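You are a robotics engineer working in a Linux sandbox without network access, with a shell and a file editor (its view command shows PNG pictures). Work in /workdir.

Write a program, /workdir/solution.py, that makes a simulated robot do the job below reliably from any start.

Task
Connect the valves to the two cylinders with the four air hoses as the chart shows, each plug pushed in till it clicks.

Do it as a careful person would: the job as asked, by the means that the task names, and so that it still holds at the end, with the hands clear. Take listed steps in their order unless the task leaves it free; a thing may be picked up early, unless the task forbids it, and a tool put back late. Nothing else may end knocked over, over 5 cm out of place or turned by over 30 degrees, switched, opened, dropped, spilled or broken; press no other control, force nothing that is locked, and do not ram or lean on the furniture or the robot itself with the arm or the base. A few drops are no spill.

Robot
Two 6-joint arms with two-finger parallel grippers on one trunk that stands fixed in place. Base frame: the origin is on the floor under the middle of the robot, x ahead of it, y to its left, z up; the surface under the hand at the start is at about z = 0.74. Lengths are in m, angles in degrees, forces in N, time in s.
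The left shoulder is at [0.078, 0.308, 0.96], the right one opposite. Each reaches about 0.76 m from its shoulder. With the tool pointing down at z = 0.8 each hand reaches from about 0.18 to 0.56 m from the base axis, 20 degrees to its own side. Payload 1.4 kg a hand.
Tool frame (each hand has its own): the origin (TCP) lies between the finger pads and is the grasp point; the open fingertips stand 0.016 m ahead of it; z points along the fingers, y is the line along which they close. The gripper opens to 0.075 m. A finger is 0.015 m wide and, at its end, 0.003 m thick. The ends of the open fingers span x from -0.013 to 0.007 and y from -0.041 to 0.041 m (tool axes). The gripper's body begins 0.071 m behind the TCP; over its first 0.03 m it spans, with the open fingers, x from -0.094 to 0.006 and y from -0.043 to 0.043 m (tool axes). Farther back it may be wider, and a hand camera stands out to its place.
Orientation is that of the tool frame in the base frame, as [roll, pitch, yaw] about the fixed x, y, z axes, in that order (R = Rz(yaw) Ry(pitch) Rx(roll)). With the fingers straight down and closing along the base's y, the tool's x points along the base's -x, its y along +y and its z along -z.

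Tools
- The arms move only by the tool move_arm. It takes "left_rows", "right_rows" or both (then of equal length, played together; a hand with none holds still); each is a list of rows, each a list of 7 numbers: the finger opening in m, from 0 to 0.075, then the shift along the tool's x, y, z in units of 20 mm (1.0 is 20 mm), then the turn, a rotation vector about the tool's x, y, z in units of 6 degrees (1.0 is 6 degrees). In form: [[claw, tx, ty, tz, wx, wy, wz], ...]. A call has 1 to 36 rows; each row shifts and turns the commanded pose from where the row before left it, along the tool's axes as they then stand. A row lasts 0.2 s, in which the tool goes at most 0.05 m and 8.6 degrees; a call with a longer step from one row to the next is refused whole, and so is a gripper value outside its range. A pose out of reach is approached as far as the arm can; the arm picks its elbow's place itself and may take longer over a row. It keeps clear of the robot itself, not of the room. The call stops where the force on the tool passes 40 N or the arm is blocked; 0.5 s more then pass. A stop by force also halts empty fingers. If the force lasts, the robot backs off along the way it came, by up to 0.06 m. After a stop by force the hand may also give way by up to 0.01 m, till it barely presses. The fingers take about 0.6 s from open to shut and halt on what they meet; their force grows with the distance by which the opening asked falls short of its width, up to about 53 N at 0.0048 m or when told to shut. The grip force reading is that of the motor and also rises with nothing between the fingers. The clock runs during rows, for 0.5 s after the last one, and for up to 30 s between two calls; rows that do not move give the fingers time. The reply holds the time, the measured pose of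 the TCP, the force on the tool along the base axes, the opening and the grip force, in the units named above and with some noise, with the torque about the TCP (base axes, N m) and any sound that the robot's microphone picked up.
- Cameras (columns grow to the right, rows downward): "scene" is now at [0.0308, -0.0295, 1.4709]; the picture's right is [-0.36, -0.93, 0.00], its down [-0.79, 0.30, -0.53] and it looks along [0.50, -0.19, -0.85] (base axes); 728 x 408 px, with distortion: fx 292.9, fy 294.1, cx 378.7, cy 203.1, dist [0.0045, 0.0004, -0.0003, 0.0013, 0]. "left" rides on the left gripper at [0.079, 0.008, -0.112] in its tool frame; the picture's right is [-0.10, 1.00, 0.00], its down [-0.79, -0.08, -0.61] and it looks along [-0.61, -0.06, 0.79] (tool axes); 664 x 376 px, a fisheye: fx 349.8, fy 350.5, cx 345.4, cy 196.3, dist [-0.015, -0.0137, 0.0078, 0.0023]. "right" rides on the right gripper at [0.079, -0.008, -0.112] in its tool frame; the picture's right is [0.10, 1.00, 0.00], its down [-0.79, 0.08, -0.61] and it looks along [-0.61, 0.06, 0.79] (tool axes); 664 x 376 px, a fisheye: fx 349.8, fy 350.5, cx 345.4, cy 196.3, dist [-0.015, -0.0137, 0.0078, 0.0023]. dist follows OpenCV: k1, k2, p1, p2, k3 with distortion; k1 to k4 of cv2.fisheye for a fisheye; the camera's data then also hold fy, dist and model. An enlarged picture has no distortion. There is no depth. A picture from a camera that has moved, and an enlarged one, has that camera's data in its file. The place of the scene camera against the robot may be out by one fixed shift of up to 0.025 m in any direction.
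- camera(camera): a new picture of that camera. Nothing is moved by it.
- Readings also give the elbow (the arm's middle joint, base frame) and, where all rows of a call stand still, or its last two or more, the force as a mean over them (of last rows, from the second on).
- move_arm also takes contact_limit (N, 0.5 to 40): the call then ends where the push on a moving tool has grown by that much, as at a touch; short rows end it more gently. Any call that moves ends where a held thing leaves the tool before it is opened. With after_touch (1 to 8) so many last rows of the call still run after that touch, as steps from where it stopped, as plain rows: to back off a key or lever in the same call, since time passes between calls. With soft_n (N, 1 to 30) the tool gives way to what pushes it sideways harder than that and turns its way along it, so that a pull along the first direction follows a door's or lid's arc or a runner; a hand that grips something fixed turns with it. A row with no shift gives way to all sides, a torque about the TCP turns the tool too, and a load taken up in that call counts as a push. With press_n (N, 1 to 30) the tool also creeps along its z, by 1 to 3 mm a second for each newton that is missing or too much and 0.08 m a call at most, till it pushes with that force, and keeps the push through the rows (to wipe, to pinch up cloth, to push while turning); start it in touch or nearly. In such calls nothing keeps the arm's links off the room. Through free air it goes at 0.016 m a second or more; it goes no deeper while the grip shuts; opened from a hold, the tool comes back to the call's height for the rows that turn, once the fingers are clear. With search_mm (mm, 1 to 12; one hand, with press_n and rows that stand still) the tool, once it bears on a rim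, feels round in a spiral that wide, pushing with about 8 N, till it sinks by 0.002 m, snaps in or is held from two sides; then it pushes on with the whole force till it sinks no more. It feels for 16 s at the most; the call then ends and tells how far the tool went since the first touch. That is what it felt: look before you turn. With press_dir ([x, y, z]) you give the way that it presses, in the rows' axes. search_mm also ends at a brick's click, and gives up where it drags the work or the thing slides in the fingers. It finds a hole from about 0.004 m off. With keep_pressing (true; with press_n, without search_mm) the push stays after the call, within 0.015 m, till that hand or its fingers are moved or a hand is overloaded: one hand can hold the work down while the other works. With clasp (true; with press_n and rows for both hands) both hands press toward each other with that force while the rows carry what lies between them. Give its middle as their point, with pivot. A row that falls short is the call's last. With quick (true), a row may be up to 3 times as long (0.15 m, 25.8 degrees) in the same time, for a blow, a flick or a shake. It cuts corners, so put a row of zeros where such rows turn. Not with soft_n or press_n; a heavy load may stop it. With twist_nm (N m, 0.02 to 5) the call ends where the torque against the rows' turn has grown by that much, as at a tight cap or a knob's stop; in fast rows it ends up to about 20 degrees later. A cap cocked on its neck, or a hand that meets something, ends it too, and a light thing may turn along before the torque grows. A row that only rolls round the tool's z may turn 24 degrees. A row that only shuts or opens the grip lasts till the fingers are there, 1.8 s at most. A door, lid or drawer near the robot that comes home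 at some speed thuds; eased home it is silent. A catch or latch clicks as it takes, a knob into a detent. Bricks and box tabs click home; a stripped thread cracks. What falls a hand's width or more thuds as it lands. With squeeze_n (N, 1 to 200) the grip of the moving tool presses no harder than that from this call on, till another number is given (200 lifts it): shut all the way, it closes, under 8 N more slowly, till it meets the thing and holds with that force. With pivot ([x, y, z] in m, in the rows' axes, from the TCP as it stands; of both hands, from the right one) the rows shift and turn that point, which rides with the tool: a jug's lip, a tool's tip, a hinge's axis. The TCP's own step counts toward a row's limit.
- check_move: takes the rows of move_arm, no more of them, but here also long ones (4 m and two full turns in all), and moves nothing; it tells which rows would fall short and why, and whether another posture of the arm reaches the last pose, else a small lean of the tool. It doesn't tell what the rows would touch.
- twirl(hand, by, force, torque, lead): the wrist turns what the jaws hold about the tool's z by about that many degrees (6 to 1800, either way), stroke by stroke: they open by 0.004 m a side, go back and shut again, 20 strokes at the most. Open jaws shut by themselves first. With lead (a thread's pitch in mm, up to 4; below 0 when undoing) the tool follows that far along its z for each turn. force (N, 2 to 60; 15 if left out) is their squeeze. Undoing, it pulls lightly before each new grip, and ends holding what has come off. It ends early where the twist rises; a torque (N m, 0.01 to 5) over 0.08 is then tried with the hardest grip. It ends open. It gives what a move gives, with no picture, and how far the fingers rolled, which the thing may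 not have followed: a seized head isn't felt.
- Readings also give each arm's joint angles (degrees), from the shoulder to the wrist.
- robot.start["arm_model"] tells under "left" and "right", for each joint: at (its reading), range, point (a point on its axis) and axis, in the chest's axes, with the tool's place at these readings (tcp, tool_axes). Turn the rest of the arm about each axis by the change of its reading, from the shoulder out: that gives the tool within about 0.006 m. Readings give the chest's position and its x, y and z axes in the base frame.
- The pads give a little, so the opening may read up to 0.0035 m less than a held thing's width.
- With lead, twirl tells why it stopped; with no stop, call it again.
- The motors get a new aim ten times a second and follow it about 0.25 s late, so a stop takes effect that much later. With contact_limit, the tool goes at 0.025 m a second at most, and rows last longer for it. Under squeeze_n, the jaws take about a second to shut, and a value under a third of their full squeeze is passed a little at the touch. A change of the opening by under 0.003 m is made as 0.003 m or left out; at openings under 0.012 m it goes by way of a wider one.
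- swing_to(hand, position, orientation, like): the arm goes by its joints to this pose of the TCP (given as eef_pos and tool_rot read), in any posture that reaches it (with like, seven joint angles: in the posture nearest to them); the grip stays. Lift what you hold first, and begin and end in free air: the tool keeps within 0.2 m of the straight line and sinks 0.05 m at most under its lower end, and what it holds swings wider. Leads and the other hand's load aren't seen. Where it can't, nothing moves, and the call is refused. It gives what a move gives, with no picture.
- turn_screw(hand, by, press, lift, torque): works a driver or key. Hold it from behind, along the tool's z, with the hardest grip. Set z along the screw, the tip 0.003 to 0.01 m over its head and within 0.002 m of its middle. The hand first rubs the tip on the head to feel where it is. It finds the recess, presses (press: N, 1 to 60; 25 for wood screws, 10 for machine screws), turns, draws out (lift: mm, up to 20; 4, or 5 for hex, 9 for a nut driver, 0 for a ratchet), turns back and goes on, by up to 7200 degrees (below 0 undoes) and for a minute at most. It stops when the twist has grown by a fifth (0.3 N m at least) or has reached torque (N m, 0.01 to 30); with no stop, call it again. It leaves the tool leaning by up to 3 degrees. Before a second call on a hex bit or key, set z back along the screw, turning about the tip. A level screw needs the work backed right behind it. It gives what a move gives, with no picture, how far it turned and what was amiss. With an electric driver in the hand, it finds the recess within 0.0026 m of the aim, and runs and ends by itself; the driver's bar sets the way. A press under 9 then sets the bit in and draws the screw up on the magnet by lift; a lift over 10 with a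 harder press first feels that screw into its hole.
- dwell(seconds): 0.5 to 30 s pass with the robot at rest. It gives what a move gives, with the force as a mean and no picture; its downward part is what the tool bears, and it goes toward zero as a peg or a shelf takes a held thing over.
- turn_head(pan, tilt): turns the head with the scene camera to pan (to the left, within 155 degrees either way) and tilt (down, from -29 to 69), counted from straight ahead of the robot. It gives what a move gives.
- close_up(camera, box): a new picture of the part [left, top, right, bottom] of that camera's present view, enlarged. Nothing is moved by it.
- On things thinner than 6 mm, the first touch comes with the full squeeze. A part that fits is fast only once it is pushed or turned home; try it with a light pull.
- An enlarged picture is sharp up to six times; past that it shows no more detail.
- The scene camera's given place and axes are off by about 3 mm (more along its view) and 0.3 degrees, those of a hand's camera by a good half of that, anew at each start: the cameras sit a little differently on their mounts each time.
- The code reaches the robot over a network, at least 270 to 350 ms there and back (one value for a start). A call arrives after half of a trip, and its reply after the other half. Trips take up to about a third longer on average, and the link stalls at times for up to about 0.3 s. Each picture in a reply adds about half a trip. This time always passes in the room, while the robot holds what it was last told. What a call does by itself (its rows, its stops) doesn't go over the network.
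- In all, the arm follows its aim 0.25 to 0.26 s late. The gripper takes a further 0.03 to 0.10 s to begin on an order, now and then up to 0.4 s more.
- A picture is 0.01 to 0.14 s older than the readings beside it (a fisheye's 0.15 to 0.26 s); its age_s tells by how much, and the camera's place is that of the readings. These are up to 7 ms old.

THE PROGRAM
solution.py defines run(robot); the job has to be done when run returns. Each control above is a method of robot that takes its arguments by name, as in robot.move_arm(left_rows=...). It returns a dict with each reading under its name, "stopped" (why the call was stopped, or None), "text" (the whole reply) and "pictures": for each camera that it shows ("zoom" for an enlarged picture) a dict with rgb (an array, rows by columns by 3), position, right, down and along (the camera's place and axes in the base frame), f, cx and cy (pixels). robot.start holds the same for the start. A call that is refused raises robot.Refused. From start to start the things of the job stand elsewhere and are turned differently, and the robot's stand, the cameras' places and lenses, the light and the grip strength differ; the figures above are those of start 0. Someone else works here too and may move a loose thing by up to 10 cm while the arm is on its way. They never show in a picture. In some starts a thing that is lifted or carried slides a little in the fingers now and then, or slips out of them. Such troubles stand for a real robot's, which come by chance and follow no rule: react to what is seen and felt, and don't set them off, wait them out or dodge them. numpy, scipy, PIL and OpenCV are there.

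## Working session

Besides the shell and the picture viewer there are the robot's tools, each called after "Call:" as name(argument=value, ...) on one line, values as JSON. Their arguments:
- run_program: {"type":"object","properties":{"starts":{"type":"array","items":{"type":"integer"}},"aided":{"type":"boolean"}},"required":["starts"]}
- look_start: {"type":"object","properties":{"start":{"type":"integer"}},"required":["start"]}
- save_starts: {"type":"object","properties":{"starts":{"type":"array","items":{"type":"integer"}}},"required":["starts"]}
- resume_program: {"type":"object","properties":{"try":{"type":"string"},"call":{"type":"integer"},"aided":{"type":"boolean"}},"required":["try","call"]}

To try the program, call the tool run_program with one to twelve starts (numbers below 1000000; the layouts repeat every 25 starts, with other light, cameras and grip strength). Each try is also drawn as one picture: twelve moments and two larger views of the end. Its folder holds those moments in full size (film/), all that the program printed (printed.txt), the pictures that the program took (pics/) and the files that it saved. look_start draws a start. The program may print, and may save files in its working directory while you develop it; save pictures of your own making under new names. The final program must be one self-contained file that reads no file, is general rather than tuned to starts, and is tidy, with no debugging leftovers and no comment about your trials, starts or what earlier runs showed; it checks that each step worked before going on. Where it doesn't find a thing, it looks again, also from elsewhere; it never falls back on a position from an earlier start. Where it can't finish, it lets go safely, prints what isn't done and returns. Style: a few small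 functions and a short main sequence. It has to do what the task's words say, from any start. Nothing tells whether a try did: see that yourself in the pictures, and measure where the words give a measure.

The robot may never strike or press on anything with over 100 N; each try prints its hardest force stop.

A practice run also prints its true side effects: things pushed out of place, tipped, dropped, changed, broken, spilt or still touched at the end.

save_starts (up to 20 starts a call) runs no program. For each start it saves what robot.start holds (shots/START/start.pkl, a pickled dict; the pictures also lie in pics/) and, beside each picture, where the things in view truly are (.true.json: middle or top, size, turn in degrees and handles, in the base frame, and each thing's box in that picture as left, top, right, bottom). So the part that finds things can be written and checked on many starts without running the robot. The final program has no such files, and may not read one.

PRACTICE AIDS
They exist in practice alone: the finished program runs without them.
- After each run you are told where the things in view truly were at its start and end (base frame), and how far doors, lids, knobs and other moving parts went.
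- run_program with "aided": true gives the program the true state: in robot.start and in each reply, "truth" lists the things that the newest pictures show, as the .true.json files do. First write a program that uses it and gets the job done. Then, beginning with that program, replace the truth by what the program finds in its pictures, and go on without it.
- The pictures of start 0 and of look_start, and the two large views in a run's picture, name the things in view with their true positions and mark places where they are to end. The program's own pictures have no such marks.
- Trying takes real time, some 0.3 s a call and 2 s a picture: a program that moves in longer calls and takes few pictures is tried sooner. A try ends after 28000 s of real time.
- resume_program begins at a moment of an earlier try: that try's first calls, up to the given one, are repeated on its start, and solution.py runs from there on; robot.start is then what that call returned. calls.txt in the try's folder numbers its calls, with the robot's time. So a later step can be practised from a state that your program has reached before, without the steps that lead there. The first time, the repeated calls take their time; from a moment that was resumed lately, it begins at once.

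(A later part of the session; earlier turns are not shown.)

View /workdir/runs/040_start60/film.png

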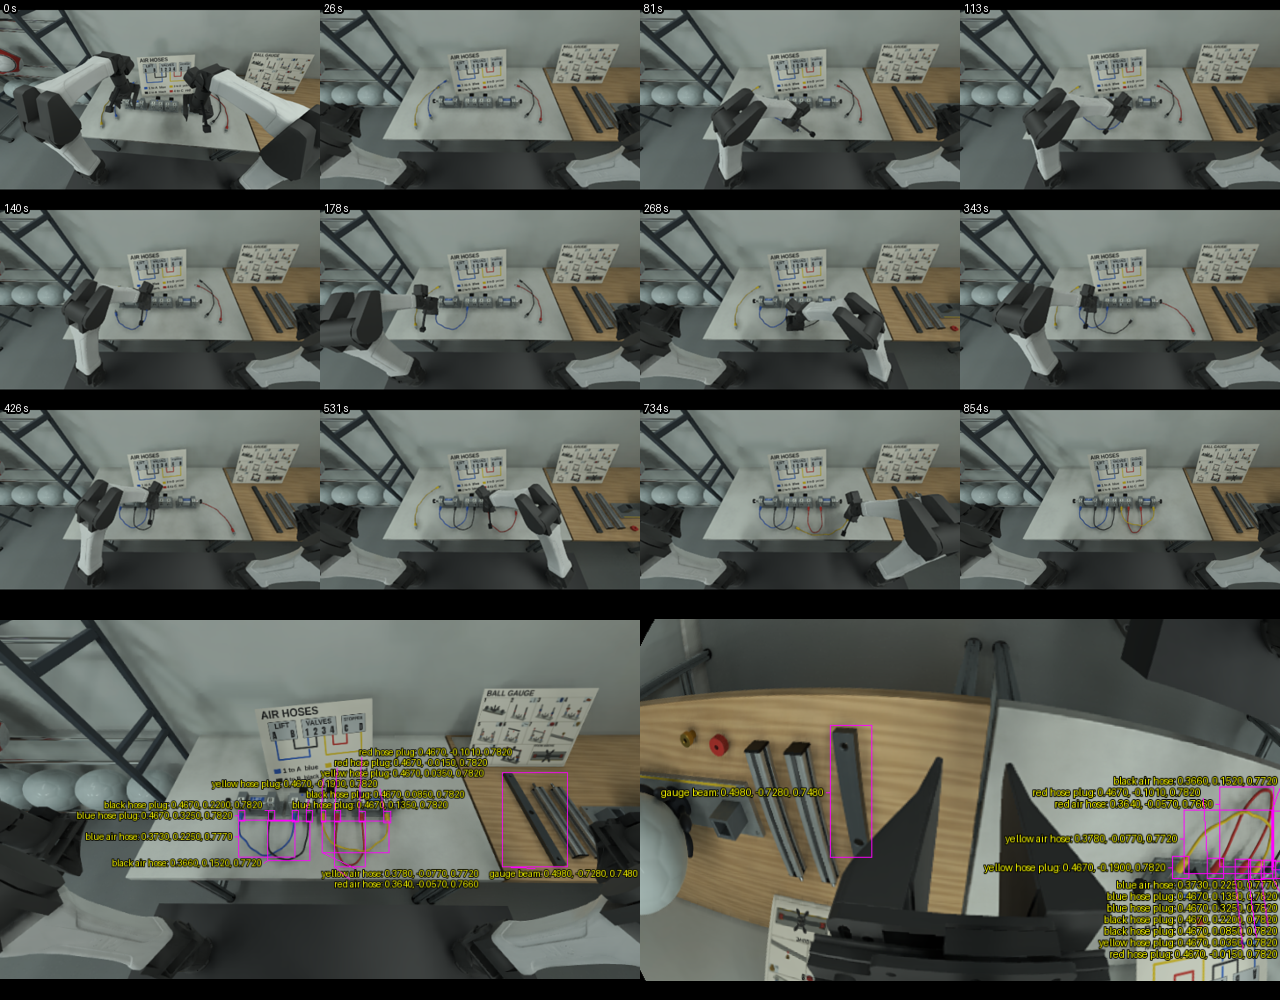

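View /workdir/runs/040_start58/film.png

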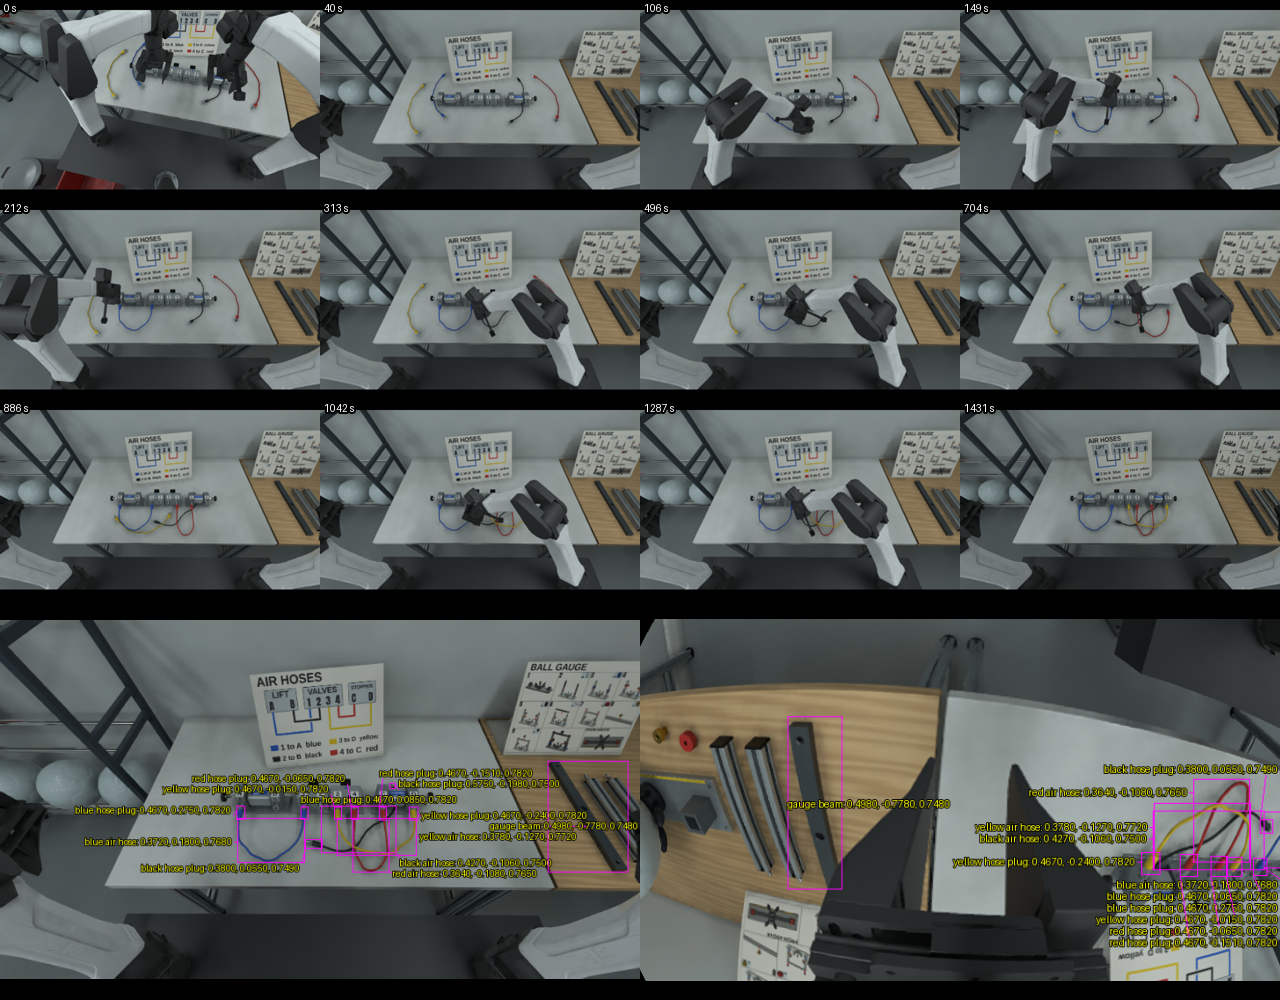

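View /workdir/runs/040_start55/film.png

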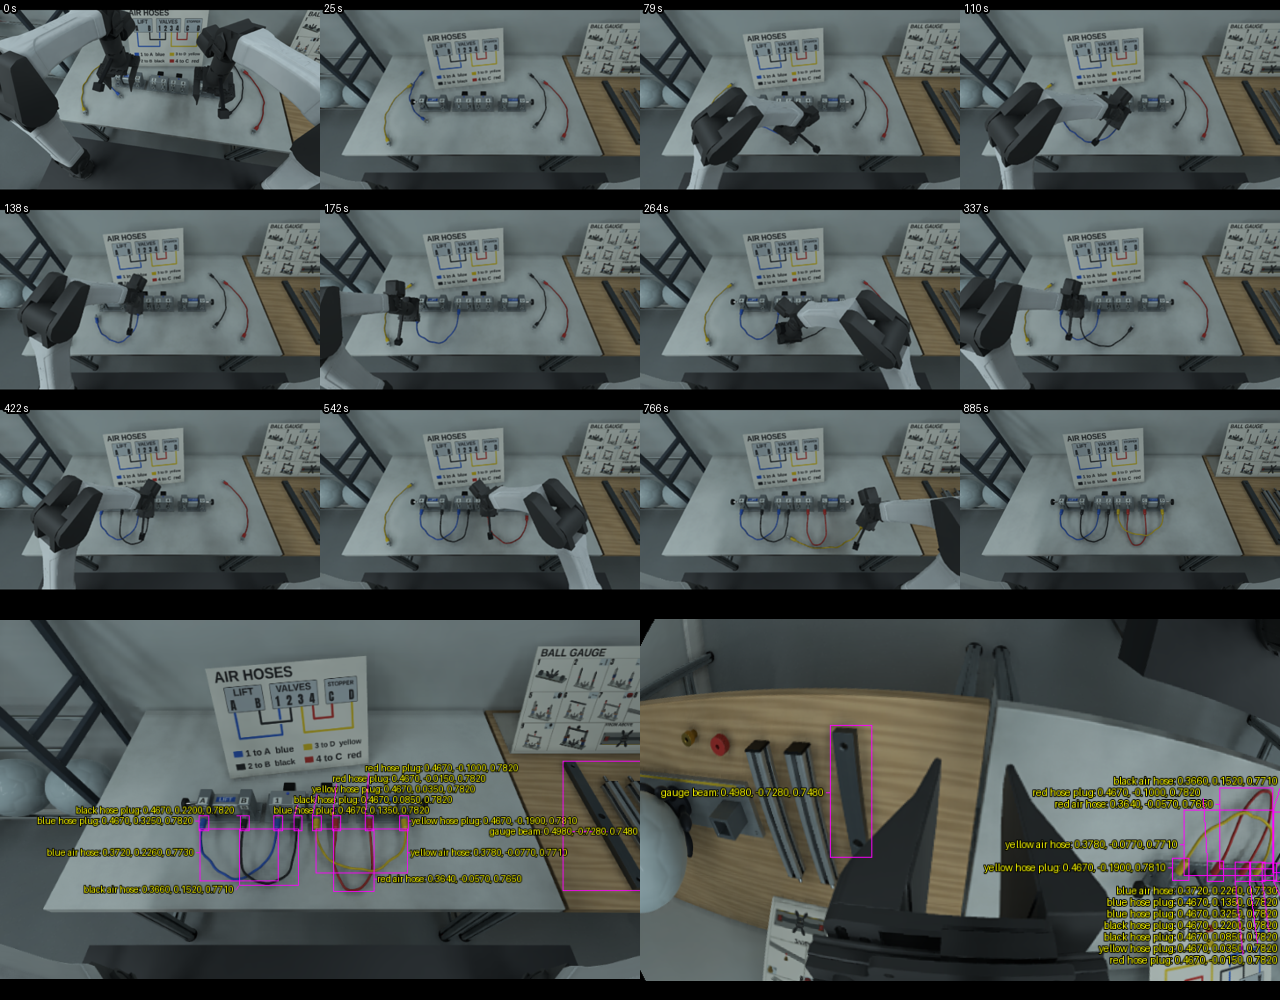

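```bash
cd /workdir && md5sum solution.py final_038.py && grep -nE "open\(|imread|imwrite|pickle|truth|np\.load|np\.save|\.save\(" solution.py; grep -niE "start [0-9]|trial|earlier run|debug|layout" solution.py; grep -n "^import\|^from" solution.py; grep -c "thud" runs/0{38,39,40}_start*/calls.txt | grep -v ":0"; sed -n '/^def run/,$p' solution.py
```

```text
efbb3b8850af052842075bfebd11f14b  solution.py
efbb3b8850af052842075bfebd11f14b  final_038.py
7:import collections
8:import itertools
9:import re
11:import cv2
12:import numpy as np
13:from numpy.linalg import inv, norm
14:from scipy import ndimage
15:from scipy.interpolate import interp1d
16:from scipy.sparse import csgraph
17:from scipy.spatial import cKDTree, distance
18:from scipy.spatial.transform import Rotation
def run(robot):
    job = Job(robot)
    try:
        job.survey()
        job.align_hands()
        for colour in job.order() * 2:      # the second round checks the first and makes up for it
            job.connect(colour)
    except Setback as setback:
        print(setback)
    empty = ", ".join(port for port in PORT_Y if port not in job.plugged)
    print(f"Not done: no hose in port {empty}." if empty else "All eight plugs clicked in.")
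```

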